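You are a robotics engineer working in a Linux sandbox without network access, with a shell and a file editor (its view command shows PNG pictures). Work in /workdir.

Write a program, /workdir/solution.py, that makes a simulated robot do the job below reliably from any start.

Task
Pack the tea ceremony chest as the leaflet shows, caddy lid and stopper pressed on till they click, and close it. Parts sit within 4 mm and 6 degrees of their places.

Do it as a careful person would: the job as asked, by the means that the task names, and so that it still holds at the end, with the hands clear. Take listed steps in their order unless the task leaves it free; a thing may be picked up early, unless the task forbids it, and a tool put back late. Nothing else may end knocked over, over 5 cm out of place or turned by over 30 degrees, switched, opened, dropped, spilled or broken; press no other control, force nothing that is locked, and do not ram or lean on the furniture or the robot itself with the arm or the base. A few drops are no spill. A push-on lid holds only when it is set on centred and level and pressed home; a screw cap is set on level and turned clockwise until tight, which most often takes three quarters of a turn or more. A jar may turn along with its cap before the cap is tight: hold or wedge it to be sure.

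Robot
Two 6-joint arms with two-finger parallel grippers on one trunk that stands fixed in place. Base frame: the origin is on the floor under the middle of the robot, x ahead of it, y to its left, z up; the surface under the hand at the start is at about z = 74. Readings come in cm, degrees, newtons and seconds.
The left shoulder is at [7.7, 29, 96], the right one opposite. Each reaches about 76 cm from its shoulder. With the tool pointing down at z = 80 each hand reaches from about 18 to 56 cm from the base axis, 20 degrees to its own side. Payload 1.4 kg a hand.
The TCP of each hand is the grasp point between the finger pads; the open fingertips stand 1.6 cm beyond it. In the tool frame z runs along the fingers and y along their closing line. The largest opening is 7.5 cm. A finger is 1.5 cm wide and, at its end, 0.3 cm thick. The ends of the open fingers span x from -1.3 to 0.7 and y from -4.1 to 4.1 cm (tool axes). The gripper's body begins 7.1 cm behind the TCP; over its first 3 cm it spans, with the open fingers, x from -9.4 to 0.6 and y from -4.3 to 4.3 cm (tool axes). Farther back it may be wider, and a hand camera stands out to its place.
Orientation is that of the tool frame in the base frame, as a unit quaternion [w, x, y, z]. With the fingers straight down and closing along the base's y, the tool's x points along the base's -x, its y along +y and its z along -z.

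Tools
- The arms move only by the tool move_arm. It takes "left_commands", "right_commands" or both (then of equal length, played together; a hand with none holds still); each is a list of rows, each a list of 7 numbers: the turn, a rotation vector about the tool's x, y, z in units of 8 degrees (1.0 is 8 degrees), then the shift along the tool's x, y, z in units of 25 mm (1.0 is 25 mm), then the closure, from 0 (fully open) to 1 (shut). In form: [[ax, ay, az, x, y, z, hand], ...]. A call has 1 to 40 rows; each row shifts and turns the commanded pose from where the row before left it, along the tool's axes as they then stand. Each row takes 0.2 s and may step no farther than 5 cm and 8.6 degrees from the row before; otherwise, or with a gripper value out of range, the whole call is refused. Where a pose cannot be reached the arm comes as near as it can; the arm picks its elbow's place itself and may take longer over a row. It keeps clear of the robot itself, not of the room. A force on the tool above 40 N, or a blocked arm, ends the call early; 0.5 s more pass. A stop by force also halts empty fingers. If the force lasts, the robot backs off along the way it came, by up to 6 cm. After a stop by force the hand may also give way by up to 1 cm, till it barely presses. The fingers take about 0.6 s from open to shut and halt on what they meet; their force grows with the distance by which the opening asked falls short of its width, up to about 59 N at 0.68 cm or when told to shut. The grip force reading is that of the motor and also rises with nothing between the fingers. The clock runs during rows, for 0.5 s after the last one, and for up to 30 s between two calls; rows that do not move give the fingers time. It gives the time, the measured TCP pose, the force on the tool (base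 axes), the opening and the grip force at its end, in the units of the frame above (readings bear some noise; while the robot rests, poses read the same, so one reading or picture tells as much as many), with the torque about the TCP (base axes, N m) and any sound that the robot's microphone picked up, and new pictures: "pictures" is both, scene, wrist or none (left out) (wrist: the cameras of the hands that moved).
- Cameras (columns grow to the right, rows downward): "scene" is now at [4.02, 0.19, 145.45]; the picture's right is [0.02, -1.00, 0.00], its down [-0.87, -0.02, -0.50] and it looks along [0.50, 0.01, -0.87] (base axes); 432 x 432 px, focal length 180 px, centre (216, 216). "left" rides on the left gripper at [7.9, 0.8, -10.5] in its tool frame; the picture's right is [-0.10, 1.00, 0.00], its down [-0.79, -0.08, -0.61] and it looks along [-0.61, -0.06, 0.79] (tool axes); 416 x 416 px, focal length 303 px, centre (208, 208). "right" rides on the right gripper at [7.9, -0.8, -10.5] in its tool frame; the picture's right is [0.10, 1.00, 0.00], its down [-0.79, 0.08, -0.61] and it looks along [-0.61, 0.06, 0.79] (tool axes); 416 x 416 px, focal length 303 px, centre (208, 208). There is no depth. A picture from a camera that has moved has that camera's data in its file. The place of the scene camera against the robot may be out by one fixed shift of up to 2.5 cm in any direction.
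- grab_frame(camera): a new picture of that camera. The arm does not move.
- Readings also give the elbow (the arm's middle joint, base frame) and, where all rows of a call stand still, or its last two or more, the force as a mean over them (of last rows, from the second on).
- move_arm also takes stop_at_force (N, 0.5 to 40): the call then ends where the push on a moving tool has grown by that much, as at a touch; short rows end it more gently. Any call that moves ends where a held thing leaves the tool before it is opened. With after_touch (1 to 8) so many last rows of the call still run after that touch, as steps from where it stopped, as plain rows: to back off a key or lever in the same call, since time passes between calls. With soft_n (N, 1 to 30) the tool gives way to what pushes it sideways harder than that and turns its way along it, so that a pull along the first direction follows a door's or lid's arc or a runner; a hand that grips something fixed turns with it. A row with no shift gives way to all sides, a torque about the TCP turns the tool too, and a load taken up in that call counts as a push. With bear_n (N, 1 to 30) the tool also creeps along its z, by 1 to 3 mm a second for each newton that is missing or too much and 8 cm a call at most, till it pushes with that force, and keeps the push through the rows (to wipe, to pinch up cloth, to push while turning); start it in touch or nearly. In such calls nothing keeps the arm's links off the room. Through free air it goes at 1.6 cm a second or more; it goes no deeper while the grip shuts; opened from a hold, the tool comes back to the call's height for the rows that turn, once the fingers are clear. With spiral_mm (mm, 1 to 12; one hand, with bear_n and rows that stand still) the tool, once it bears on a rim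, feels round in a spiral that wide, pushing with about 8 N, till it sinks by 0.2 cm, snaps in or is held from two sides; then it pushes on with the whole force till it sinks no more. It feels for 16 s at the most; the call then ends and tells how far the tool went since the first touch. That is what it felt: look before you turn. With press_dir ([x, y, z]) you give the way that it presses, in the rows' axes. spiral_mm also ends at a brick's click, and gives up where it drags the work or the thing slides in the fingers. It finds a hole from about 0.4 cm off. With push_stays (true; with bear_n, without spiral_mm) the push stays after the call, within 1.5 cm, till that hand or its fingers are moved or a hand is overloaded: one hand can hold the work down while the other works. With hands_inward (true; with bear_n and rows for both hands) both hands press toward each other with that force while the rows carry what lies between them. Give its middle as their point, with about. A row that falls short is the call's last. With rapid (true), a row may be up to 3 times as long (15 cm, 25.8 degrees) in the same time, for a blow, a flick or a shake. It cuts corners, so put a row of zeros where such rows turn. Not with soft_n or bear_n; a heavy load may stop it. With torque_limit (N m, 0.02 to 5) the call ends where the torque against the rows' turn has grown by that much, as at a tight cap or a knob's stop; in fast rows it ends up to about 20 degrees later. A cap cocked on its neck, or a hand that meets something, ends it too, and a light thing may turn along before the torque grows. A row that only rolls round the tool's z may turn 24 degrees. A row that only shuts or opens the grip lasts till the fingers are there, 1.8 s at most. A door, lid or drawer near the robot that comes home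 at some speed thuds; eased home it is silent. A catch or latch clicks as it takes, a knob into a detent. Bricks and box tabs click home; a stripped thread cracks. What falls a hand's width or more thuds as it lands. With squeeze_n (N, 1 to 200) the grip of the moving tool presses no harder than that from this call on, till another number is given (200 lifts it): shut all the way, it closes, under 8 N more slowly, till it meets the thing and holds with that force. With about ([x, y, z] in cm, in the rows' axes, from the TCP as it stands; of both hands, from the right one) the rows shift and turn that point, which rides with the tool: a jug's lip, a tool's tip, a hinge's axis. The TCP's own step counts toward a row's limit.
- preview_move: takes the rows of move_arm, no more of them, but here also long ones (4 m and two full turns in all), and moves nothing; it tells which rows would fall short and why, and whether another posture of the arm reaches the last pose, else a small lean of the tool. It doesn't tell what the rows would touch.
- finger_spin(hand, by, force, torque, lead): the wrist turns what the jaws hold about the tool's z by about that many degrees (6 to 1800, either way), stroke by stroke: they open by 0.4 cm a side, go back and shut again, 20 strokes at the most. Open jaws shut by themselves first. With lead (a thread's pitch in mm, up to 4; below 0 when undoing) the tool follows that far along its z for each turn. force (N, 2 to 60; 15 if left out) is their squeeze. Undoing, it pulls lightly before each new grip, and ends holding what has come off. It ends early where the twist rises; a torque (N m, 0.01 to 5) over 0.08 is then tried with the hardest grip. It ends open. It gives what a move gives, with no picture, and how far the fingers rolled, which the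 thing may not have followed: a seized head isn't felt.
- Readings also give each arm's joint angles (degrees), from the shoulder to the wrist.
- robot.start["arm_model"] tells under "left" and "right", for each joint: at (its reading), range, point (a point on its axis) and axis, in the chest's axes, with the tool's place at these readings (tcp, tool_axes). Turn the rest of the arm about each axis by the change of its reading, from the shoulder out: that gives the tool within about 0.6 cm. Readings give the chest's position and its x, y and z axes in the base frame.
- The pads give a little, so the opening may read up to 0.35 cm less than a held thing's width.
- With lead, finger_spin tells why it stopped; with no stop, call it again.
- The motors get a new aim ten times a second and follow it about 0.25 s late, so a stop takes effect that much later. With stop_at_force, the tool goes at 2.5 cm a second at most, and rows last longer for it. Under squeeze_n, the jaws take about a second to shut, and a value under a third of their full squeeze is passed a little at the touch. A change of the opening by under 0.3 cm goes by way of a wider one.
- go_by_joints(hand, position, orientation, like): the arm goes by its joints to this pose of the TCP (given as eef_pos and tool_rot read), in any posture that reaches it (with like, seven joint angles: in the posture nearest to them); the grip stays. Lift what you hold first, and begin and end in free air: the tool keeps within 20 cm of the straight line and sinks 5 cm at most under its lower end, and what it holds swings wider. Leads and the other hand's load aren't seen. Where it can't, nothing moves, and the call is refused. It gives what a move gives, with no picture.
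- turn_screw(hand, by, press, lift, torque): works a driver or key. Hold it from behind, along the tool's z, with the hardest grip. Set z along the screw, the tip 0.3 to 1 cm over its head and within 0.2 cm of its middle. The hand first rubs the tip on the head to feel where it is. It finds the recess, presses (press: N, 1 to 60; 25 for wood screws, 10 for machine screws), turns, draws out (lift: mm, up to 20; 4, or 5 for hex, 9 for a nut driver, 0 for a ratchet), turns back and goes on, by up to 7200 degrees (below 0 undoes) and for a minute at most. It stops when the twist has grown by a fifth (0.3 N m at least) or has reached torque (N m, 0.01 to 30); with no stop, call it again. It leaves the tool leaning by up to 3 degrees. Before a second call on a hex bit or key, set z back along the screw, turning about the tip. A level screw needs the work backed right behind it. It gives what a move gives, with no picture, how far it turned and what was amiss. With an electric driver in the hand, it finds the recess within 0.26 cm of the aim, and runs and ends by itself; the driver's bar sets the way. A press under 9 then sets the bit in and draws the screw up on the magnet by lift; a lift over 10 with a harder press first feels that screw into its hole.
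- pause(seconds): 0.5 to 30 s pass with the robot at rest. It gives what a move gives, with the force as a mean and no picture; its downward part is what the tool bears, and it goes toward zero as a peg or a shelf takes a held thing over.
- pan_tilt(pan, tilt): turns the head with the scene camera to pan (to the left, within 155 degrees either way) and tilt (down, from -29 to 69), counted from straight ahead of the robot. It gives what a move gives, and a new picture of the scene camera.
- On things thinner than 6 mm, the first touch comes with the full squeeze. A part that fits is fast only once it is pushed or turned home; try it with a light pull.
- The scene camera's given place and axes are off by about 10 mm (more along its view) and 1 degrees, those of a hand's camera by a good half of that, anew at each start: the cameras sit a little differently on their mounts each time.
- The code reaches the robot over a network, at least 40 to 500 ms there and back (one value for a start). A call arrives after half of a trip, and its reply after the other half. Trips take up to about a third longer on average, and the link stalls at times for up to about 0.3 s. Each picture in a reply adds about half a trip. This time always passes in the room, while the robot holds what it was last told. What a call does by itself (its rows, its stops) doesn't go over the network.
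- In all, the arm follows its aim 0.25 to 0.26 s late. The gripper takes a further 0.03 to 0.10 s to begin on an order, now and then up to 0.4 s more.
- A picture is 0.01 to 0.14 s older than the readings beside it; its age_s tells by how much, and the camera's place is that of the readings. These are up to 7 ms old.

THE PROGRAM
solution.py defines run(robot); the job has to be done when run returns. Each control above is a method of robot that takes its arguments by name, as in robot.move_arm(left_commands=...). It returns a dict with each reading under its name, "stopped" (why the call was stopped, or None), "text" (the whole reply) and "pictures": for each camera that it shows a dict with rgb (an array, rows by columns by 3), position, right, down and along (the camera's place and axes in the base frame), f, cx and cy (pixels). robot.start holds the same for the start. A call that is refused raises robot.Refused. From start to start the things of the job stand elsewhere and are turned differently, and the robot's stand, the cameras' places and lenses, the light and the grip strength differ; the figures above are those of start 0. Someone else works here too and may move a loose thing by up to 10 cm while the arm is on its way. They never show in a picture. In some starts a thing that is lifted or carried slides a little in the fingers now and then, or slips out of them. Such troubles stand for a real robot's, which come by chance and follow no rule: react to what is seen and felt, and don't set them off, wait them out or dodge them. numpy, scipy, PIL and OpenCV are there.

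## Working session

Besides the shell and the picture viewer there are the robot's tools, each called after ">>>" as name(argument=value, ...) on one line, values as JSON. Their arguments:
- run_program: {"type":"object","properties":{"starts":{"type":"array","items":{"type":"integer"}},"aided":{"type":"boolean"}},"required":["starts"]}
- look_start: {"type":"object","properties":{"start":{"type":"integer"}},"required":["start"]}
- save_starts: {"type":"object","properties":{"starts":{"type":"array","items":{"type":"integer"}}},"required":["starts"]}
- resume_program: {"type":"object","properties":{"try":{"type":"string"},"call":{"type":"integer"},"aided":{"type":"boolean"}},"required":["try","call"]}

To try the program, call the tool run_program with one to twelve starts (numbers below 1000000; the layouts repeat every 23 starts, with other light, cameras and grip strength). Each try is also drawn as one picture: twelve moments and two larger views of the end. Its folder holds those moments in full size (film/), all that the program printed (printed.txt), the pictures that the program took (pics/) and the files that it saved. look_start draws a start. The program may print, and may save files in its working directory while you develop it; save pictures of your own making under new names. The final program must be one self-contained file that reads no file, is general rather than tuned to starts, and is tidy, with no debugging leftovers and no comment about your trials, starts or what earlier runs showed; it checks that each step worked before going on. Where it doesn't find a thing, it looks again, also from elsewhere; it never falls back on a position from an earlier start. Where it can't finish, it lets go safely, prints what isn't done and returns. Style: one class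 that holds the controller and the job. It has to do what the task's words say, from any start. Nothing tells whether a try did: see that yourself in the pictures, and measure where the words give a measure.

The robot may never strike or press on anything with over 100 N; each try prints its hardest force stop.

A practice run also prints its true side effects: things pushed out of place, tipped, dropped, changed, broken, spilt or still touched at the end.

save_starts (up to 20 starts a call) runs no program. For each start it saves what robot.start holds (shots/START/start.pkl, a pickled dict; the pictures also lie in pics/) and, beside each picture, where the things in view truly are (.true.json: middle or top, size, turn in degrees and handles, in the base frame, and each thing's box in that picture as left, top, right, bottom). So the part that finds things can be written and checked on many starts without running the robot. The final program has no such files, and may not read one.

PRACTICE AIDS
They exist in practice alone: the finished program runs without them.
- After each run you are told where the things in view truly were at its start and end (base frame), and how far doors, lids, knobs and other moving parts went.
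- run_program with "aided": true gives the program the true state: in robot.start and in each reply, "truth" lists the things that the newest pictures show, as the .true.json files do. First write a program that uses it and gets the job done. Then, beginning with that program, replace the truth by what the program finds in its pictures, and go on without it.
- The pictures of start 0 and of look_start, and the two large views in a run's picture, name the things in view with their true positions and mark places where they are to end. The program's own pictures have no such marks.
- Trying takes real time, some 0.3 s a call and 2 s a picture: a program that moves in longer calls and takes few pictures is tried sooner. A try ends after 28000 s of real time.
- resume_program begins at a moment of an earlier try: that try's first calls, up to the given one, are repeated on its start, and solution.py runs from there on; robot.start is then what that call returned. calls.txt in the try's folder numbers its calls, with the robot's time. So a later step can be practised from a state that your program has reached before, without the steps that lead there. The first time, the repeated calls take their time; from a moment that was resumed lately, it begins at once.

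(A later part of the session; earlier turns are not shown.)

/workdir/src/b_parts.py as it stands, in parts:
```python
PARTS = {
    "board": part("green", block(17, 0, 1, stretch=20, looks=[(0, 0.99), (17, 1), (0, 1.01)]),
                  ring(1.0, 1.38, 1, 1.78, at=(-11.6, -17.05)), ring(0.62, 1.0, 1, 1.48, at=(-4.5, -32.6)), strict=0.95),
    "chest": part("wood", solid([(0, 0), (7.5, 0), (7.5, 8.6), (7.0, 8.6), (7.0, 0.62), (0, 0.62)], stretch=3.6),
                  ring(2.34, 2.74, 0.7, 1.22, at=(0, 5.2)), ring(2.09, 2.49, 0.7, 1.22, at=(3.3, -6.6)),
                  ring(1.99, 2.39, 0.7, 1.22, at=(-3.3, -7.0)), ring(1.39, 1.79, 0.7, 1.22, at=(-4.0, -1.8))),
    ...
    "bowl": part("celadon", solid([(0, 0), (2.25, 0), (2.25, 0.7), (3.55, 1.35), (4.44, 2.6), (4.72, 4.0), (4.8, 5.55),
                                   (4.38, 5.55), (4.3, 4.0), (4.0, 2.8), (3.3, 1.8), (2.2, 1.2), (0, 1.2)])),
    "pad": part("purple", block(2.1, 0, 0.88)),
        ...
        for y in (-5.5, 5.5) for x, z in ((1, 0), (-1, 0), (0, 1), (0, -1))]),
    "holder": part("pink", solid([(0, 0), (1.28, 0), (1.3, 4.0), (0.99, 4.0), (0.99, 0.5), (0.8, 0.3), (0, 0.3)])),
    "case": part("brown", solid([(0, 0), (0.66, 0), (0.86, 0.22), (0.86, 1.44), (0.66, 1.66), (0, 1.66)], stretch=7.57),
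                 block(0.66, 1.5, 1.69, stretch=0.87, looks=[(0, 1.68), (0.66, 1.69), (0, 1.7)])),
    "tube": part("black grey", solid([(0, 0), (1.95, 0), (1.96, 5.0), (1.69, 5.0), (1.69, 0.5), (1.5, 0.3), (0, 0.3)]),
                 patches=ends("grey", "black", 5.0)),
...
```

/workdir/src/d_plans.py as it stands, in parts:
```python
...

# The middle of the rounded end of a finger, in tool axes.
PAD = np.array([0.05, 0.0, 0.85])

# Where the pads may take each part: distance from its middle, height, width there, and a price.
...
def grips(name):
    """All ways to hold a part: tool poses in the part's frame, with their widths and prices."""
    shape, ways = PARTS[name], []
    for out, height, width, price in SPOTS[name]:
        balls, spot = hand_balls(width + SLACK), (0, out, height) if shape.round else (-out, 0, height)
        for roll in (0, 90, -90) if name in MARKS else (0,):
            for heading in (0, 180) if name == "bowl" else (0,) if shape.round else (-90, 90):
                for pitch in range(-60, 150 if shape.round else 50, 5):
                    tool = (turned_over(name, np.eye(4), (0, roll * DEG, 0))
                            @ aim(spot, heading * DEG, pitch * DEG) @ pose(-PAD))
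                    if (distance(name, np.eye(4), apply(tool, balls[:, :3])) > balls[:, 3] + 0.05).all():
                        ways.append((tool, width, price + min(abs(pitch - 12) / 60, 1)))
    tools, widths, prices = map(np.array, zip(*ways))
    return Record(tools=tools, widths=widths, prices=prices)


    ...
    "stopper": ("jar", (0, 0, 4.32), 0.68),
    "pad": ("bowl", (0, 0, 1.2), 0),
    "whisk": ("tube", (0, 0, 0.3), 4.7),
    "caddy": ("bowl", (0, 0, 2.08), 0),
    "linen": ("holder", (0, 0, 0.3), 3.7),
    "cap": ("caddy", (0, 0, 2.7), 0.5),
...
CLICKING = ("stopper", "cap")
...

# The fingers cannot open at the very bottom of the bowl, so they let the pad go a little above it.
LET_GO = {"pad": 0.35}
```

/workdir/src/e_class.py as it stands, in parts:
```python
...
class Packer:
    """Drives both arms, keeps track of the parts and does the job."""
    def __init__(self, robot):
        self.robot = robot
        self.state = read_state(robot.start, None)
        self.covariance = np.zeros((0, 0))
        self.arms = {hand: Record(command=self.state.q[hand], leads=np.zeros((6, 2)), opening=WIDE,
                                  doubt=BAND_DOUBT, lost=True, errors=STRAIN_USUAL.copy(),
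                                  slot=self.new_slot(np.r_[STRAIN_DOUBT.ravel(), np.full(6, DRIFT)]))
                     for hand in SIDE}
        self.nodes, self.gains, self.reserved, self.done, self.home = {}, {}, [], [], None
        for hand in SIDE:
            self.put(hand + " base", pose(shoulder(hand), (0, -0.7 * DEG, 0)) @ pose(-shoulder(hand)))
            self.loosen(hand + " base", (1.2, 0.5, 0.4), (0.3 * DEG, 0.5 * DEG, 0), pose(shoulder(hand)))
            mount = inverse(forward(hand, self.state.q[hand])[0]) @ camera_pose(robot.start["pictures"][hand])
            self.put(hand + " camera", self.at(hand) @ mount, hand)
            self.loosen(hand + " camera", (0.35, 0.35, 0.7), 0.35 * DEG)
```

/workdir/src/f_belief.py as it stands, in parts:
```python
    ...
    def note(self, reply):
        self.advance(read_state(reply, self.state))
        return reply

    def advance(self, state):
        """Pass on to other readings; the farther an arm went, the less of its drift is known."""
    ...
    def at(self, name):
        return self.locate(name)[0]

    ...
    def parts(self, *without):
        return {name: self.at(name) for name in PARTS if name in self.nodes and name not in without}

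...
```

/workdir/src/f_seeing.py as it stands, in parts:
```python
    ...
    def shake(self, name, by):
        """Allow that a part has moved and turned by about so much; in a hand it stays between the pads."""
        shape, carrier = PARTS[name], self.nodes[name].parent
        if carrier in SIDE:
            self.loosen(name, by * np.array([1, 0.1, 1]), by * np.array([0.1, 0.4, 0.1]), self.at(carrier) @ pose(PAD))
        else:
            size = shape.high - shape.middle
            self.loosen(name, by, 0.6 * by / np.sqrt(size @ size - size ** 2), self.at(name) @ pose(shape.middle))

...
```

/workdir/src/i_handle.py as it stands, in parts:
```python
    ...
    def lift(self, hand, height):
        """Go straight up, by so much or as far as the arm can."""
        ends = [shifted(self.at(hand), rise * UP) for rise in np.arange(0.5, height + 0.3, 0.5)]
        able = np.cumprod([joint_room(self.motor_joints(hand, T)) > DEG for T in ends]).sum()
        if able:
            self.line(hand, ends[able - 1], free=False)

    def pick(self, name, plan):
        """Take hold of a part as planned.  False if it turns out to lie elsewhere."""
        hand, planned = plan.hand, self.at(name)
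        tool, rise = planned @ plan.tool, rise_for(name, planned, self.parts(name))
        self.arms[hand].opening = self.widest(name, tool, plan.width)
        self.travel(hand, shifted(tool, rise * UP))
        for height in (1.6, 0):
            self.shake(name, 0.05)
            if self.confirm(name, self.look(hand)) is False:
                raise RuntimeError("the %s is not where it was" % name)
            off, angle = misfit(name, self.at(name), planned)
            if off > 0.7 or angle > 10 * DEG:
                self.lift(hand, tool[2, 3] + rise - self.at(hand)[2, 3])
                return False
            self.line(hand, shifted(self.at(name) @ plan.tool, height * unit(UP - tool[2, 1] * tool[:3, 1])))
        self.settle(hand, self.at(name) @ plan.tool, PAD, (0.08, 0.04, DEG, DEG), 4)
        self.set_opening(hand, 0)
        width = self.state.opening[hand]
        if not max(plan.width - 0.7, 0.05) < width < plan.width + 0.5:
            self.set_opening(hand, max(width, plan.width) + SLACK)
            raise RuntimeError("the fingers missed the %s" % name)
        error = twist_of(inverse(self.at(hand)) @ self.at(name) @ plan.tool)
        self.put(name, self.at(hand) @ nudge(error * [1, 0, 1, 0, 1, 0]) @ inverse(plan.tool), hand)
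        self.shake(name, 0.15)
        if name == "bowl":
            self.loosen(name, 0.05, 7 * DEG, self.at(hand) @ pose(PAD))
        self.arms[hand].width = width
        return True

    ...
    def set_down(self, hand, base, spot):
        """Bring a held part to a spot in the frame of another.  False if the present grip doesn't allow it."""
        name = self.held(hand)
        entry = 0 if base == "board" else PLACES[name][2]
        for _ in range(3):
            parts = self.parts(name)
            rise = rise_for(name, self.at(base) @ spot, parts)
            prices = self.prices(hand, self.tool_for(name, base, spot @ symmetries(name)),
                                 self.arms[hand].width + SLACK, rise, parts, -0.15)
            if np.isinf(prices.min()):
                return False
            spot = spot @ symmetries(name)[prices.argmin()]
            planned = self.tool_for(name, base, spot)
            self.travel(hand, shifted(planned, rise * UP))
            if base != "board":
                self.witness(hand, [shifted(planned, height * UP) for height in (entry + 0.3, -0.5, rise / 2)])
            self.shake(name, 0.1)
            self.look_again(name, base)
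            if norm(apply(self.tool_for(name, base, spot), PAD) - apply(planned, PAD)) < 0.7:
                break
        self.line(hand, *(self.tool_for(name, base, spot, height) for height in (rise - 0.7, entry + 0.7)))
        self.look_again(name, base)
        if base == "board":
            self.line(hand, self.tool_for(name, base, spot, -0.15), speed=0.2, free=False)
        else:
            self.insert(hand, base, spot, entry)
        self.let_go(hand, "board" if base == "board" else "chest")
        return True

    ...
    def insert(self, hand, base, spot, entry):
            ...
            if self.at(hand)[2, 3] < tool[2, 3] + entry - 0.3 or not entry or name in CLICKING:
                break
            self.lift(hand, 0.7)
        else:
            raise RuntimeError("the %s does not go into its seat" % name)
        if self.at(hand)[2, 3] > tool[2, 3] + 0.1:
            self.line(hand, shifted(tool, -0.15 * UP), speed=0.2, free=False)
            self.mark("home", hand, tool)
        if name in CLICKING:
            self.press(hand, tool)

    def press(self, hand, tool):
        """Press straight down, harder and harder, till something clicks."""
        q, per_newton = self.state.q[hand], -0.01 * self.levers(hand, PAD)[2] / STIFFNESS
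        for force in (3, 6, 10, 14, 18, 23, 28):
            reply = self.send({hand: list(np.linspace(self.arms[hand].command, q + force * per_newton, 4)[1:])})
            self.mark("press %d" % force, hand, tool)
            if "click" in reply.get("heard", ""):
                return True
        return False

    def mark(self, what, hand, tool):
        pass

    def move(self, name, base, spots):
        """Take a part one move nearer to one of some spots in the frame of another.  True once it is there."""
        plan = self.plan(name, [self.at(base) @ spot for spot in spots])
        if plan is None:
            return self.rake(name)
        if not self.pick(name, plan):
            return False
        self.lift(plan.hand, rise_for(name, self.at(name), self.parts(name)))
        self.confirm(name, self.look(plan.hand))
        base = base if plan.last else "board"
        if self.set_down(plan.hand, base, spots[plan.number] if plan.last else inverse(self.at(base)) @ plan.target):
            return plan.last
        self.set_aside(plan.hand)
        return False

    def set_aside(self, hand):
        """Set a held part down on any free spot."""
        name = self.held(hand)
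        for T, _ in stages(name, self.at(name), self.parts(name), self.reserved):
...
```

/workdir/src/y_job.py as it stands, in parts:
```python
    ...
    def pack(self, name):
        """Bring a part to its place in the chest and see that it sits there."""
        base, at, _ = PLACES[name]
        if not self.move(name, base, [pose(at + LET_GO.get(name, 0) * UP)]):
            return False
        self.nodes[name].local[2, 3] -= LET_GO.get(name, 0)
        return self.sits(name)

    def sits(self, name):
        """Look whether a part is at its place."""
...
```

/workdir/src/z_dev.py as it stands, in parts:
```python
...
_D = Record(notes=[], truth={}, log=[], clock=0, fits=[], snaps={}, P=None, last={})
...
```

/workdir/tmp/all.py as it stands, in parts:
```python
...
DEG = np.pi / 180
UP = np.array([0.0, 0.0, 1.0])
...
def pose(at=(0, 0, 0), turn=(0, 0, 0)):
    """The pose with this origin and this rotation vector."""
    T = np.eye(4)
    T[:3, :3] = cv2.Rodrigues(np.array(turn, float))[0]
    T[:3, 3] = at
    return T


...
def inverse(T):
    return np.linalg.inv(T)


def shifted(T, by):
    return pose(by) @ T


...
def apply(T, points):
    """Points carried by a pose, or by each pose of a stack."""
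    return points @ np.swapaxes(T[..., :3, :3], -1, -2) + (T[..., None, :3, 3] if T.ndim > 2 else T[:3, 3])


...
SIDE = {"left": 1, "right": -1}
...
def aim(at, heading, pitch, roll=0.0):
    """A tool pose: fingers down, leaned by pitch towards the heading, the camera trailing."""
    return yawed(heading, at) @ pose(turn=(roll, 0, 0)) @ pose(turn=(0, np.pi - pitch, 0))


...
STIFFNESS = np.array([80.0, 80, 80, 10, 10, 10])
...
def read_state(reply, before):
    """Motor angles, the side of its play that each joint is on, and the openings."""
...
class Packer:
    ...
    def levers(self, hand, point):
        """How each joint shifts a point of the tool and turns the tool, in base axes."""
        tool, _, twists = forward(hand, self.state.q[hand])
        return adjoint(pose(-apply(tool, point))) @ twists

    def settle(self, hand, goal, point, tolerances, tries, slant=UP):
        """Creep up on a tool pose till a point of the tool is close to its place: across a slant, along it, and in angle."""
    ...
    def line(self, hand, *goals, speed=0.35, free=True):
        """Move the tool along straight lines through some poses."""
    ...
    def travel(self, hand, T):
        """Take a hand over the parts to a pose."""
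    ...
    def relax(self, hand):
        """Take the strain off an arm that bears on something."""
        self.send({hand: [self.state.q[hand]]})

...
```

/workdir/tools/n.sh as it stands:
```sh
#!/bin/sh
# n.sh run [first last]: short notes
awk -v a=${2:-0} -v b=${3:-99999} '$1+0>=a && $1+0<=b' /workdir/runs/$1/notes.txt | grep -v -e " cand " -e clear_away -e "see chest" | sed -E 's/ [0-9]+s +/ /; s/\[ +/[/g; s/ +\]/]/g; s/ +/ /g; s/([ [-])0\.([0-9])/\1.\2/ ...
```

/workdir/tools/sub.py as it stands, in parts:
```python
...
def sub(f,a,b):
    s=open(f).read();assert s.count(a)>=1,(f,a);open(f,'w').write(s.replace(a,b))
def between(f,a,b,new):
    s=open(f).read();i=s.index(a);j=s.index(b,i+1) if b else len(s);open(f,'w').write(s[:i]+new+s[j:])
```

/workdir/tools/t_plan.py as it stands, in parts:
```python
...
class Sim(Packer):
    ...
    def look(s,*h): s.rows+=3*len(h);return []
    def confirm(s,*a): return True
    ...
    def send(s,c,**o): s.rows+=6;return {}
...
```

View /workdir/tmp/m.png

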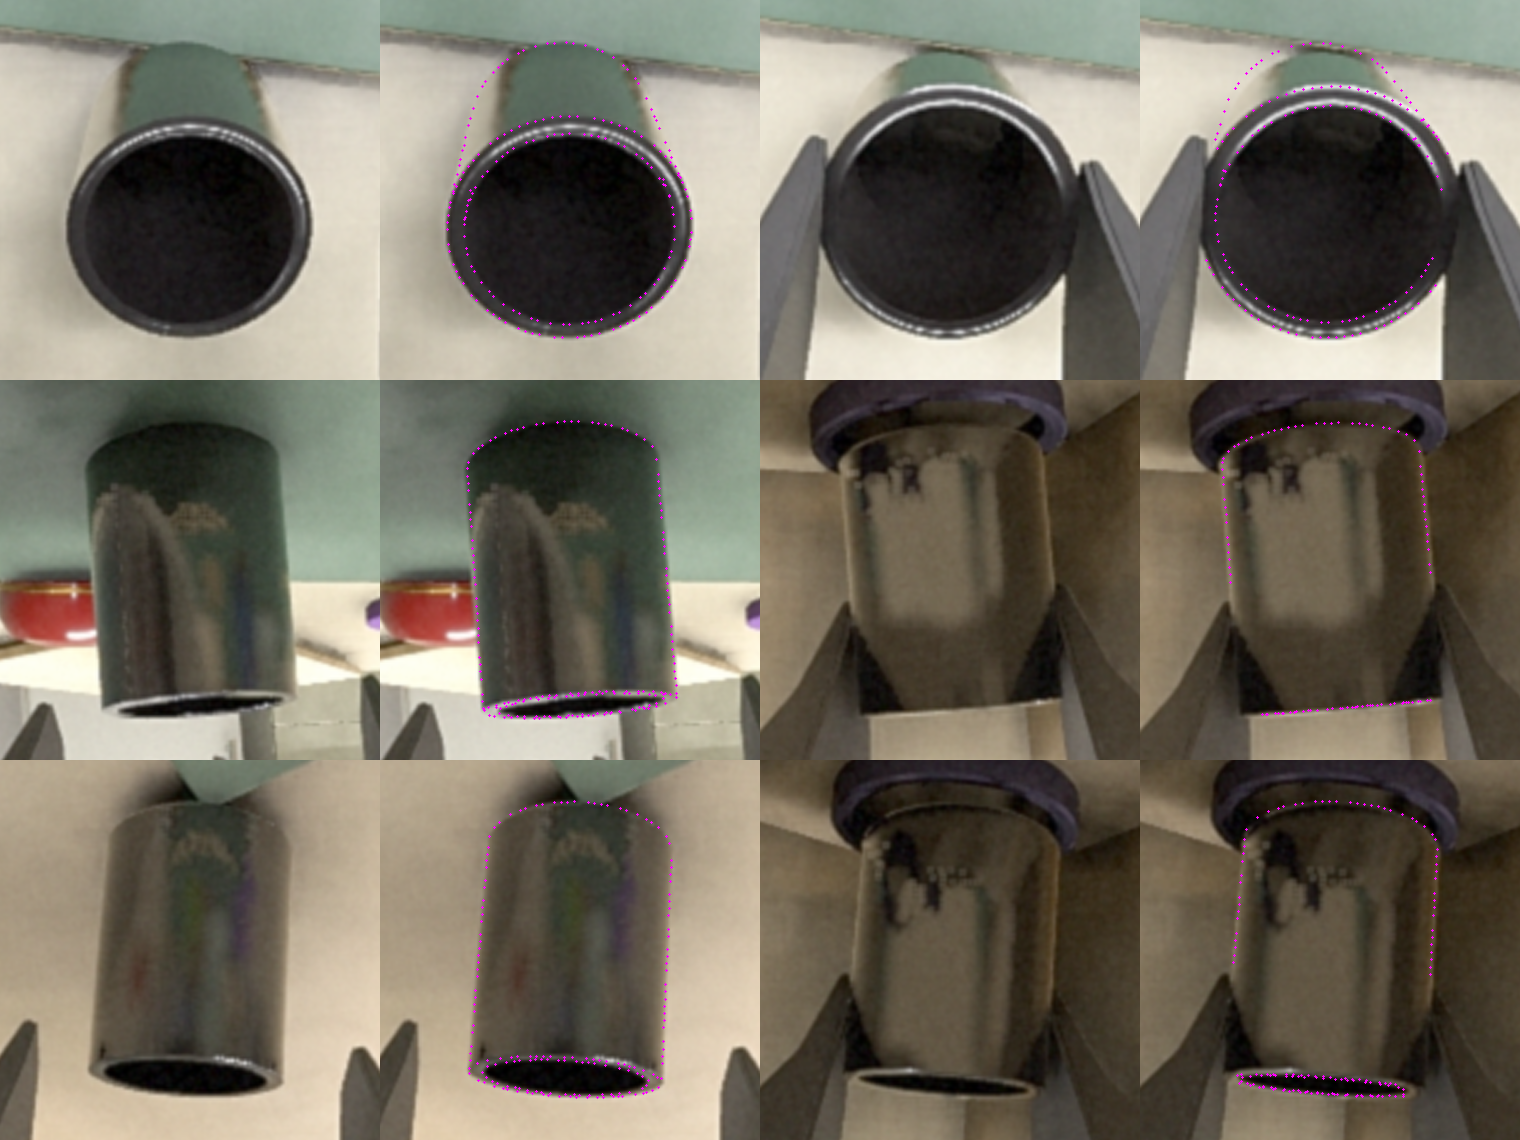

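```bash
cd /workdir/src && PYTHONPATH=../tools python - <<'E'
from sub import *
sub('b_parts.py',"(3.3, 1.8), (2.2, 1.2), (0, 1.2)","(3.3, 1.8), (2.9, 1.6), (0, 1.6)")
sub('b_parts.py',"(0.99, 0.5), (0.8, 0.3), (0, 0.3)","(0.99, 0.6), (0.8, 0.4), (0, 0.4)")
sub('b_parts.py',"(1.69, 0.5), (1.5, 0.3), (0, 0.3)","(1.69, 0.6), (1.5, 0.4), (0, 0.4)")
sub('d_plans.py','(0, 0, 1.2), 0)','(0, 0, 1.6), 0)')
sub('d_plans.py','(0, 0, 2.08), 0)','(0, 0, 2.48), 0)')
sub('d_plans.py','(0, 0, 0.3), 4.7)','(0, 0, 0.4), 4.6)')
sub('d_plans.py','(0, 0, 0.3), 3.7)','(0, 0, 0.4), 3.6)')
sub('d_plans.py','''
# The fingers cannot open at the very bottom of the bowl, so they let the pad go a little above it.
LET_GO = {"pad": 0.35}
''','')
sub('d_plans.py',"ways.append((tool, width, price + min(abs(pitch - 12) / 60, 1)))","ways.append((tool, width, price + np.interp(pitch, (-20, 0, 15, 25, 85), (2, 0.8, 0, 0, 1))))")
sub('y_job.py','''        if not self.move(name, base, [pose(at + LET_GO.get(name, 0) * UP)]):
            return False
        self.nodes[name].local[2, 3] -= LET_GO.get(name, 0)
        return self.sits(name)
''','''        if not (self.move(name, base, [pose(at)]) and self.sits(name)):
            return False
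        return name not in CLICKING or self.clicked(name) or self.press_on(name)
''')
sub('f_seeing.py',"by * np.array([1, 0.1, 1]), by * np.array([0.1, 0.4, 0.1])","by * np.array([0.6, 0.07, 0.6]), by * np.array([0.07, 0.35, 0.07])")
sub('i_handle.py',"self.shake(name, 0.15)","self.shake(name, 0.22)")
sub('i_handle.py',"self.shake(name, 0.1)\n","self.shake(name, 0.12)\n")
sub('f_belief.py','''        self.advance(read_state(reply, self.state))
''','''        self.advance(read_state(reply, self.state))
        sounds = reply.get("heard") or ""
        self.clicks += sounds.count("snap") - sounds.count("pop")
''')
sub('e_class.py',"self.nodes, self.gains, self.reserved, self.done, self.home = {}, {}, [], [], None","self.nodes, self.gains, self.reserved, self.done, self.home, self.clicks = {}, {}, [], [], None, 0")
between('i_handle.py',"        if name in CLICKING:\n            self.press","    def mark(",'''        if name in CLICKING:
            self.press(hand, name, 14)

    def clicked(self, name):
        return self.clicks > CLICKING.index(name)

    def press(self, hand, name, most):
        """Press straight down on a part, harder and harder, till it clicks or so many newtons are reached."""
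        q, per_newton = self.state.q[hand], -0.01 * self.levers(hand, PAD)[2] / STIFFNESS
        for force in np.arange(3.5, most + 1, 3.5):
            if not self.clicked(name):
                self.send({hand: list(np.linspace(self.arms[hand].command, q + force * per_newton, 4)[1:])})
                self.mark("press %d" % force, hand, self.at(name))

    def press_on(self, name):
        """Press a lid or stopper that sits on its place home with the shut fingertips."""
        top = apply(self.at(name), UP * PARTS[name].high[2])
        tools = np.array([aim(top, heading * DEG, pitch * DEG) @ pose(-TIP) for heading in range(0, 360, 15) for pitch in (0, 10, 20)])
        prices = np.array([self.prices(hand, tools, 0, 6, self.parts(name)) for hand in SIDE])
        side, way = np.unravel_index(prices.argmin(), prices.shape)
        hand, tool = list(SIDE)[side], inverse(self.at(name)) @ tools[way]
        self.arms[hand].opening = 0.1
        self.travel(hand, shifted(tools[way], 6 * UP))
        for height in (1.5, 0.3):
            self.confirm(name, self.look(hand))
            self.line(hand, shifted(self.at(name) @ tool, height * UP))
        self.settle(hand, shifted(self.at(name) @ tool, 0.3 * UP), TIP, (0.06, 0.15, 2 * DEG, 3 * DEG), 4)
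        self.line(hand, shifted(self.at(name) @ tool, -0.15 * UP), speed=0.2, free=False)
        self.press(hand, name, 25)
        self.relax(hand)
        self.lift(hand, 6)
        return self.sits(name) and self.clicked(name)

''')
sub('d_plans.py','''# The middle of the rounded end of a finger, in tool axes.
PAD = np.array([0.05, 0.0, 0.85])
''','''# The middle of the rounded end of a finger, and its very tip, in tool axes.
PAD = np.array([0.05, 0.0, 0.85])
TIP = np.array([0.25, 0.0, 1.58])
''')
E
cd ..; cat > tmp/x.py <<'E'
def _stop(self, name, step, tries=3, _p=Packer.persist):
    if _D.clock > 1900: raise KeyError('time')
    return _p(self, name, step, 4)
Packer.persist = _stop
E
tools/build.sh tmp/x.py; cd tools; brief=1 python t_plan.py 0 2>&1 | tail -5 | cut -c1-300
```

```text
2073 solution.py
0 chest[39. -1.] sim571s cpu17s Rstop:1.7/25 HIT-0.2 Rstop:1.7/10 
   FAIL the stopper could not be brought to its place
```

```bash
cd /workdir/tools && cat t_plan.py
```

```text
from lib import *
import lib,layouts,io,contextlib
class Fake:
    class Refused(Exception): pass
    def __init__(s): s.start=pickle.load(open('/workdir/shots/0/start.pkl','rb'))
def world(s):
    tr={SH[n]:t for n,t in layouts.truth(s).items() if n in SH};W={};b=tr['board']
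    if 'holder' not in tr: tr['holder']=dict(centre=[64,25,76],tilt=0,yaw=0,foot_top_z=[74])
    if 'tube' not in tr: tr['tube']=dict(centre=[57.1,-27.5,77],tilt=0,yaw=0,foot_top_z=[75])
    for n in PARTS:
        t=tr[n];T=tpose(n,t)
        if t['tilt']:
            if not PARTS[n].round: c=[about_middle(n,A(t['centre']),yawed((t['yaw']+90)*DEG)@pose(turn=t['tilt']*DEG*A([np.sin(a),np.cos(a),0]))) for a in np.arange(0,360,3)*DEG]
            elif t['tilt']>60: c=[about_middle(n,A(t['centre']),yawed((t['yaw']%180-90)*DEG)@pose(turn=(0,t['tilt']*DEG,0)))]
            else: c=[about_middle(n,A(t['centre']),yawed(a)@pose(turn=(0,t['tilt']*DEG,0))) for a in np.arange(0,360,10)*DEG]
            T=max(c,key=lambda T:clearance(apply(T,PARTS[n].points),{'board':W['board']}).min())
        W[n]=T
    return W
class Sim(Packer):
    rows=0;worst=(9,'')
    def survey(s):
        for h in SIDE: s.anchor(h);s.put(h+' base',pose((s.rng.normal()*.9,0,0))@s.at(h+' base'));s.arms[h].errors[0]=s.rng.normal(size=6)*STRAIN_DOUBT[0]
        for n,T in s.W.items(): s.put(n,T,None if n=='board' else 'board')
    def anchor(s,h): s.arms[h].lost=False
    def look(s,*h): s.rows+=3*len(h);return []
    def confirm(s,*a): return True
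    def press(s,*a): return True
    def insert(s,h,b,spot,e): s.line(h,s.tool_for(s.held(h),b,spot))
    def search(s,n): s.out.append('SEARCH')
    def rake(s,n):
        s.out.append('RAKE');s.quiet=1;Packer.rake(s,n);s.quiet=0;T=s.at(n);s.put(n,shifted(T,-5*unit((T[:3,3]-shoulder('right'))*[1,1,0])),'board');return False
    quiet=0
    def follow(s,paths,free=True,rest=0,**o):
        for h,p in paths.items():
            s.rows+=len(p)+5;n=s.held(h)
            T=A([s.at(h+' base')@forward(h,q+(strains(h,q,np.zeros(6))*s.arms[h].errors[:4]).sum(0))[0] for q in p]);g=gaps(T,hand_balls(s.state.opening[h]),s.parts(n)).min()
            if g<-.12 and not s.quiet: s.out.append('HIT%.1f'%g)
            if n and not s.quiet:
                g=clearance(apply(T@s.nodes[n].local,PARTS[n].points),s.parts(n,*s.contents(n))).min()
                if g<-.2: s.out.append('PHIT%.1f'%g)
            a=s.arm_gap(h,p[::2])
            if a<2: s.out.append('ARM%.1f'%a)
            s.state.q[h]=p[-1];s.state.strains[h]=strains(h,p[-1],np.zeros(6))
            if not n: s.state.opening[h]=s.arms[h].opening
    def send(s,c,**o): s.rows+=6;return {}
    def set_opening(s,h,o): s.rows+=10;s.arms[h].opening=o;s.state.opening[h]=o or s.w
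    def pick(s,n,plan):
        s.w=plan.width;G=plan.tool;T=s.at(n)@G
        s.out.append('%s%s:%.1f/%.0f'%(plan.hand[0].upper(),n[:4],apply(G,PAD)[2],np.arctan2(-G[2,0],-G[2,2])/DEG)+('' if plan.last else '>'));return Packer.pick(s,n,plan)
    def watch(s,*a,**k):
        r=Packer.watch(s,*a,**k)
        if not r: s.out.append('NOWATCH')
        return r
def one(a):
    a=int(a);P=Sim(Fake());P.W=world(a%23);P.rng=np.random.default_rng(a);P.out=[];t=time.time();lib.print=lambda *x:P.out.append('\n   !'+' '.join(map(str,x)))
    try: P.work()
    except Exception as e:
        import traceback;P.out.append('\n   FAIL '+(str(e) if isinstance(e,RuntimeError) else traceback.format_exc()[-700:]))
    o=[x for k,x in enumerate(P.out) if x not in P.out[max(0,k-3):k]]
    if 'brief' in os.environ: o=[x for k,x in enumerate(o) if ':' not in x or '>' in x or '!' in x or 'FAIL' in x or (k+1<len(o) and ':' not in o[k+1])]
    return '%d chest%s sim%.0fs cpu%.0fs '%(a,P.at('chest')[:2,3].round(),P.rows*.2,time.time()-t)+' '.join(o)
if __name__=='__main__':
    from multiprocessing import Pool
    for o in Pool(2).imap(one,sys.argv[1:] or range(23)): print(o,flush=True)
```

```bash
cd /workdir/tools && sed -i 's/    def press(s,\*a): return True/    def clicked(s,*a): return True/' t_plan.py && brief=1 python t_plan.py 2>&1 | cut -c1-330
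```

```text
0 chest[39. -1.] sim598s cpu25s 
1 chest[39. -1.] sim461s cpu18s Rpad:1.0/45> Rpad:1.0/5> Rpad:1.0/0> 
   FAIL the pad could not be brought to its place
2 chest[39. -1.] sim472s cpu37s Ltier:1.7/15 RAKE 
   !Trying again: no grip brings the fan to its place SEARCH 
   FAIL the fan could not be brought to its place
3 chest[39. -0.] sim619s cpu25s 
4 chest[39.  2.] sim611s cpu24s 
5 chest[39.  8.] sim602s cpu24s 
6 chest[39. -3.] sim447s cpu16s Rstop:1.7/15 RAKE SEARCH Rpad:1.0/40> Rpad:1.0/0> 
   FAIL the pad could not be brought to its place
7 chest[39. -1.] sim457s cpu18s Rpad:1.0/40> Rpad:1.0/5> Rpad:1.0/0> 
   FAIL the pad could not be brought to its place
8 chest[39. -2.] sim69s cpu29s Lches:7.0/25 RAKE SEARCH 
   !Trying again: no grip brings the tube to its place 
   FAIL the tube could not be brought to its place
9 chest[39. -2.] sim668s cpu27s Rstop:1.7/80> Rstop:1.7/50>
10 chest[39. 10.] sim460s cpu16s Rpad:1.0/45> Rpad:1.0/0> 
   FAIL the pad could not be brought to its place
11 chest[39. -0.] sim596s cpu24s 
12 chest[ 39. -12.] sim657s cpu29s Rtube:1.1/135> ARM1.4 Rwhis:5.8/70>
13 chest[39. -1.] sim599s cpu27s 
14 chest[39. -6.] sim625s cpu25s Rtube:2.5/135> Rtube:3.7/55 NOWATCH
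15 chest[39.  4.] sim544s cpu29s Rjar:4.8/60> Rwhis:1.1/135> Rwhis:4.4/65> Lcap:1.0/35 RAKE 
   !Trying again: no grip brings the tier to its place SEARCH 
   FAIL the tier could not be brought to its place
16 chest[39. -3.] sim629s cpu24s Lfan:1.0/0>
17 chest[39.  4.] sim655s cpu28s Lhold:1.1/70> Lhold:3.3/60>
18 chest[39. -2.] sim629s cpu24s Lcase:1.0/0>
19 chest[39. -1.] sim583s cpu25s 
20 chest[39. -2.] sim695s cpu35s Rjar:2.0/130> Rjar:4.8/65> ARM2.0 Rline:3.0/-120>
21 chest[39. -2.] sim622s cpu24s Lfan:1.0/0>
22 chest[39.  5.] sim446s cpu20s Rcap:1.0/55 RAKE 
   !Trying again: no grip brings the tier to its place SEARCH 
   FAIL the tier could not be brought to its place
```

>>> run_program(starts=[0,11,13,4], aided=true)

```text
start 0: the program ran to its end; ended at 1152 s after 640 calls; force stops 0; side effects: none; picture: runs/020_start0/film.png
truly, at the start (base frame, cm): tea chest middle [53.0, 2.0, 79.3], turned -90.0 degrees; matcha bowl middle [50.7, -19.8, 77.8], turned -92.0 degrees; purple pad middle [61.2, -28.2, 75.4], turned -44.0 degrees; red caddy middle [35.5, -21.2, 76.6], turned -111.0 degrees; black tube middle [36.3, -37.4, 76.9], turned 83.0 degrees; bamboo whisk middle [30.2, -30.0, 78.4], turned -21.0 degrees; blue sweets jar middle [27.6, -19.4, 77.5], turned 174.0 degrees; pink holder middle [26.1, 27.4, 76.0], turned -70.0 degrees; linen roll middle [52.1, -37.2, 77.0], turned 94.0 degrees; upper tier middle [53.0, 27.2, 76.6], turned -90.0 degrees; scoop case middle [38.1, 36.6, 75.8], turned 78.0 degrees; folded hand fan middle [33.0, 28.0, 75.8], turned -90.0 degrees; chest lid middle [35.0, 2.0, 76.3], turned -90.0 degrees; caddy lid middle [44.8, -36.5, 75.6], turned 123.0 degrees; straw stopper middle [63.8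, -33.7, 75.1], turned -162.0 degrees; green work board middle [44.5, 2.0, 74.9], turned -90.0 degrees
truly, at the end (base frame, cm): tea chest middle [38.1, -0.7, 79.3], turned -89.0 degrees; upper tier middle [38.0, -0.8, 84.6], turned -89.0 degrees; scoop case middle [35.7, 26.2, 75.8], turned -90.0 degrees; folded hand fan middle [34.3, -0.9, 84.4], turned -89.0 degrees; chest lid middle [31.3, 55.6, 75.3], turned 45.0 degrees; green work board middle [44.5, 2.0, 74.9], turned -90.0 degrees
Trying again: the chest is not where it was
Trying again: the chest is nowhere to be seen
Trying again: the chest is nowhere to be seen
Trying again: the chest is nowhere to be seen
n.py", line 1918, in persist
    raise RuntimeError("the %s could not be brought to its place" % name)
RuntimeError: the case could not be brought to its place

calls 641 real 1647 cpu 134

start 11: the program ran to its end; ended at 703 s after 455 calls; force stops 0; side effects: none; picture: runs/020_start11/film.png
truly, at the start (base frame, cm): tea chest middle [53.0, 2.0, 79.3], turned -90.0 degrees; matcha bowl middle [50.1, -17.5, 77.8], turned 106.0 degrees; purple pad middle [45.6, -40.9, 74.4], turned 66.0 degrees; red caddy middle [63.1, -27.1, 76.1], turned 46.0 degrees; black tube middle [31.5, -26.8, 77.5], turned 132.0 degrees; bamboo whisk middle [53.2, -41.5, 77.4], turned -123.0 degrees; blue sweets jar middle [38.8, -16.4, 77.5], turned -100.0 degrees; pink holder middle [38.2, 24.3, 77.0], turned -147.0 degrees; linen roll middle [25.2, -26.1, 77.0], turned 70.0 degrees; upper tier middle [53.0, 27.2, 76.6], turned -90.0 degrees; scoop case middle [38.8, 37.2, 75.8], turned 99.0 degrees; folded hand fan middle [30.1, 30.9, 75.8], turned -100.0 degrees; chest lid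 middle [35.0, 2.0, 76.3], turned -90.0 degrees; caddy lid middle [30.0, -36.1, 75.7], turned 139.0 degrees; straw stopper middle [43.8, -34.9, 76.1], turned 135.0 degrees; green work board middle [44.5, 2.0, 74.9], turned -90.0 degrees
truly, at the end (base frame, cm): tea chest middle [40.1, 1.1, 79.3], turned -92.0 degrees; matcha bowl middle [40.2, 6.3, 78.4], turned 139.0 degrees; purple pad middle [40.3, 6.2, 77.6], turned 134.0 degrees; red caddy middle [63.1, -27.1, 76.1], turned 46.0 degrees; black tube middle [43.2, -5.6, 78.1], turned 141.0 degrees; bamboo whisk middle [43.4, -5.5, 79.4], turned -88.0 degrees; blue sweets jar middle [36.5, -5.7, 78.1], turned -132.0 degrees; linen roll middle [25.2, -26.1, 77.0], turned 70.0 degrees; upper tier middle [53.0, 27.2, 76.6], turned -90.0 degrees; folded hand fan middle [30.1, 30.9, 75.8], turned -100.0 degrees; chest lid middle [51.6, 56.8, 75.3], turned 45.0 degrees; caddy lid middle [30.0, -36.1, 75.7], turned 139.0 degrees; straw stopper middle [36.5, -5.7, 81.0], turned -175.0 degrees; green work board middle [44.5, 2.0, 74.9], turned -90.0 degrees; tea ceremony chest leaflet middle [76.2, 3.0, 87.3], turned -93.0 degrees
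Trying again: the right hand cannot reach [ 63. -27.  81.]
Trying again: the caddy is not where it was
Trying again: the caddy is not where it was
.py", line 1918, in persist
    raise RuntimeError("the %s could not be brought to its place" % name)
RuntimeError: the caddy could not be brought to its place

calls 456 real 1088 cpu 123

start 13: the program ran to its end; ended at 1069 s after 609 calls; force stops 0; side effects: none; picture: runs/020_start13/film.png
truly, at the start (base frame, cm): tea chest middle [53.0, 2.0, 79.3], turned -90.0 degrees; matcha bowl middle [51.3, -17.5, 77.8], turned -90.0 degrees; purple pad middle [61.3, -25.1, 75.4], turned -166.0 degrees; red caddy middle [50.4, -27.5, 76.6], turned 82.0 degrees; black tube middle [63.2, -36.3, 76.9], turned -174.0 degrees; bamboo whisk middle [37.3, -36.7, 77.4], turned -38.0 degrees; blue sweets jar middle [34.3, -19.3, 77.5], turned 22.0 degrees; pink holder middle [39.6, 27.0, 77.0], turned 178.0 degrees; linen roll middle [26.1, -21.7, 77.0], turned -97.0 degrees; upper tier middle [53.0, 27.2, 76.6], turned -90.0 degrees; scoop case middle [39.7, 39.2, 75.8], turned -95.0 degrees; folded hand fan middle [31.2, 33.4, 75.8], turned -103.0 degrees; chest lid middle [35.0, 2.0, 76.3], turned -90.0 degrees; caddy lid middle [47.1, -43.1, 75.0], turned 10.0 degrees; straw stopper middle [37.7, -28.9, 76.1], turned 83.0 degrees; green work board middle [44.5, 2.0, 74.9], turned -90.0 degrees
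truly, at the end (base frame, cm): tea chest middle [40.7, -0.9, 79.3], turned -90.0 degrees; upper tier middle [40.6, -0.9, 84.6], turned -90.0 degrees; scoop case middle [39.6, 27.3, 75.8], turned -90.0 degrees; folded hand fan middle [37.0, -0.9, 84.4], turned -90.0 degrees; chest lid middle [33.3, -52.7, 75.3], turned 135.0 degrees; green work board middle [44.5, 2.0, 74.9], turned -90.0 degrees; tea ceremony chest leaflet middle [75.6, 5.0, 87.3], turned -94.0 degrees
Trying again: the chest is not where it was
Trying again: the chest is nowhere to be seen
Trying again: the chest is nowhere to be seen
Trying again: the chest is nowhere to be seen
n.py", line 1918, in persist
    raise RuntimeError("the %s could not be brought to its place" % name)
RuntimeError: the case could not be brought to its place

calls 610 real 1526 cpu 105

start 4: the program ran to its end; ended at 1328 s after 758 calls; force stops 0; side effects: none; picture: runs/020_start4/film.png
truly, at the start (base frame, cm): tea chest middle [52.6, 4.6, 79.3], turned -88.0 degrees; matcha bowl middle [41.2, -40.4, 76.8], turned 0.0 degrees; purple pad middle [50.6, -25.0, 75.4], turned 70.0 degrees; red caddy middle [41.0, -12.7, 76.6], turned -88.0 degrees; black tube middle [33.2, -23.7, 77.5], turned -147.0 degrees; bamboo whisk middle [56.7, -14.9, 78.4], turned -71.0 degrees; blue sweets jar middle [48.7, -15.3, 77.5], turned -86.0 degrees; pink holder middle [25.1, 19.8, 76.0], turned -29.0 degrees; linen roll middle [57.6, -22.7, 78.0], turned -177.0 degrees; upper tier middle [51.8, 29.8, 76.6], turned -88.0 degrees; scoop case middle [39.2, 31.7, 75.8], turned -88.0 degrees; folded hand fan middle [35.4, 31.8, 75.8], turned 96.0 degrees; chest lid middle [34.6, 4.1, 76.3], turned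 -88.0 degrees; caddy lid middle [62.5, -37.5, 75.0], turned -80.0 degrees; straw stopper middle [29.9, -30.8, 76.1], turned 174.0 degrees; green work board middle [44.1, 4.4, 74.9], turned -88.0 degrees
truly, at the end (base frame, cm): tea chest middle [40.6, 3.1, 79.3], turned -87.0 degrees; upper tier middle [40.5, 3.0, 84.6], turned -87.0 degrees; scoop case middle [38.3, 29.4, 75.8], turned -88.0 degrees; folded hand fan middle [36.9, 2.6, 84.4], turned -87.0 degrees; chest lid middle [39.4, 58.2, 75.3], turned 47.0 degrees; green work board middle [44.1, 4.4, 74.9], turned -88.0 degrees; tea ceremony chest leaflet middle [76.7, -4.4, 87.3], turned -94.0 degrees
Trying again: the chest is not where it was
Trying again: the chest is not where it was
Trying again: the chest is nowhere to be seen
Trying again: the chest is nowhere to be seen
Trying again: the chest is nowhere to be seen
n.py", line 1918, in persist
    raise RuntimeError("the %s could not be brought to its place" % name)
RuntimeError: the case could not be brought to its place

calls 759 real 1875 cpu 166
```

```bash
cd /workdir && for s in 0 13 4 11; do echo S$s; tools/n.sh 020_start$s | grep -e SITS -e ERR -e ODD -e '==' | cut -c1-120 | awk '/==/{printf "%s ",$1; next}{print}' ; done
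```

```text
S0
16 34 50 85 SITS tube True bel [.1 -.01 .03] t1.4 TRUE [-.01 .04 -.02] t0
85 123 SITS bowl True bel [.06 -.07 -.14] t0.5 TRUE [.09 -.1 -.02] t0
123 156 SITS holder True bel [.07 -.09 -.06] t0.9 TRUE [-.03 -.13 -.02] t0
156 191 SITS jar True bel [.03 .03 -.02] t1.1 TRUE [-.12 .06 -.02] t0
191 222 ODD {'heard': 'snap'}
227 SITS stopper True bel [-.02 -.04 .01] t0.6 TRUE [0. 0. -.02] t0
227 260 SITS pad True bel [.02 .1 .06] t1.6 TRUE [.1 .1 0.] t0
260 291 SITS whisk True bel [.06 .15 .02] t0.9 TRUE [.1 -0. 0.] t0
291 324 SITS caddy True bel [.16 .2 .02] t0.7 TRUE [.2 .2 .02] t0
324 358 SITS linen True bel [-.01 .13 .01] t0.9 TRUE [0. .1 0.] t0
358 400 ODD {'heard': 'snap'}
405 SITS cap True bel [-.24 -.05 -.09] t1.7 TRUE [0. 0. 0.] t0
405 440 SITS tier True bel [-.12 -.05 -.03] t0.0 y0.2 TRUE [-.1 -.1 -.05] t0 y0
440 470 SITS fan True bel [-.05 -.03 .02] t0.9 y-.0 TRUE [-.1 -.04 -.02] t0 y0
470 489 ERR set_down the chest is not where it was
551 ERR search the chest is nowhere to be seen
604 ERR search the chest is nowhere to be seen
639 ERR search the chest is nowhere to be seen
640 ERR persist the case could not be brought to its place
S13
16 34 48 86 SITS tube True bel [.01 .09 -.05] t0.9 TRUE [-0. .1 -.02] t0
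86 117 SITS bowl True bel [-.06 -.04 -.13] t0.4 TRUE [-.1 0. -.02] t0
117 147 SITS holder True bel [.11 .07 -.06] t0.3 TRUE [0. .1 -.02] t0
147 192 SITS jar True bel [.02 -.08 .05] t1.4 TRUE [-0. -.1 -.02] t0
192 220 ODD {'heard': 'snap'}
225 SITS stopper True bel [-.13 -.01 -.02] t1.0 TRUE [0. 0. -.02] t0
225 266 SITS pad True bel [-.13 -.14 .03] t1.1 TRUE [-.1 -.2 0.] t0
266 303 SITS whisk True bel [-.1 .01 .07] t0.6 TRUE [-.1 0. 0.] t0
303 341 SITS caddy True bel [-.03 -.03 .08] t0.3 TRUE [0. 0. .02] t0
341 372 SITS linen True bel [-.16 -.14 .01] t0.5 TRUE [-.1 -.1 0.] t0
372 414 ODD {'heard': 'snap'}
419 SITS cap True bel [.04 .15 -.24] t0.7 TRUE [0. 0. 0.] t0
419 459 SITS tier True bel [-.03 .04 -.07] t0.1 y0.1 TRUE [-.1 0. -.05] t0 y0
459 495 SITS fan True bel [.02 .04 -.02] t0.8 y-.1 TRUE [-0. 0. -.02] t0 y0
495 515 ERR set_down the chest is not where it was
559 ERR search the chest is nowhere to be seen
584 ERR search the chest is nowhere to be seen
609 ERR search the chest is nowhere to be seen
609 ERR persist the case could not be brought to its place
S4
34 52 55 ERR pick the chest is not where it was
82 123 SITS tube True bel [-0. -.11 -.14] t0.8 TRUE [-.05 -.08 -.02] t0
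123 164 SITS bowl True bel [0. -.09 -.15] t0.5 TRUE [-.04 -.19 -.02] t0
164 200 SITS holder True bel [-.03 .08 -.03] t0.7 TRUE [-.1 .01 -.02] t0
200 235 SITS jar True bel [.17 .05 .03] t2.1 TRUE [.13 -.04 -.02] t0
235 261 ODD {'heard': 'snap'}
266 SITS stopper True bel [-.21 -.12 -.02] t1.1 TRUE [0. 0. -.02] t0
266 310 SITS pad True bel [.13 -.09 .01] t0.5 TRUE [.09 -.11 0.] t0
310 346 SITS whisk True bel [.06 .11 .07] t0.9 TRUE [.11 .09 0.] t0
346 396 SITS caddy True bel [.05 -.04 .04] t0.3 TRUE [0. 0. .02] t0
396 428 SITS linen True bel [.09 .03 .04] t0.4 TRUE [.11 .09 0.] t0
428 460 ODD {'heard': 'snap'}
465 SITS cap False bel [.11 .25 -.21] t0.3 TRUE [0. 0. 0.] t0
503 SITS cap True bel [-.12 .02 -.14] t0.9 TRUE [0. 0. 0.] t0
503 557 SITS tier True bel [-.09 -.06 0.] t0.2 y0.1 TRUE [-.11 -.09 -.05] t0 y0
557 595 SITS fan True bel [-.02 -.04 -.06] t0.4 y-.3 TRUE [-.02 -.21 -.02] t0 y0
595 610 ERR set_down the chest is not where it was
672 ERR search the chest is nowhere to be seen
715 ERR search the chest is nowhere to be seen
758 ERR search the chest is nowhere to be seen
758 ERR persist the case could not be brought to its place
S11
25 43 60 98 SITS tube True bel [.05 -.01 -.13] t0.6 TRUE [-.01 .04 -.02] t0
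98 135 SITS bowl True bel [-.07 -.05 -.13] t0.5 TRUE [-.11 -.1 -.02] t0
135 175 SITS holder True bel [.03 .13 -.07] t0.4 TRUE [-.03 .07 -.02] t0
175 233 SITS jar True bel [.05 .12 .03] t2.4 TRUE [-.06 .08 -.02] t0
233 277 SITS stopper True bel [-.01 -.12 .12] t0.5 TRUE [0. 0. .08] t0
285 ODD {'heard': 'snap'}
289 SITS stopper True bel [-.04 -.11 .03] t0.9 TRUE [0. 0. -.02] t0
289 328 SITS pad True bel [.12 .02 -.03] t0.8 TRUE [.1 -.1 0.] t0
328 384 SITS whisk True bel [.08 .11 .06] t0.4 TRUE [.2 .11 0.] t0
384 387 ERR pick the right hand cannot reach [63. -27. 81.]
411 ERR pick the caddy is not where it was
433 ERR pick the caddy is not where it was
455 ERR persist the caddy could not be brought to its place
```

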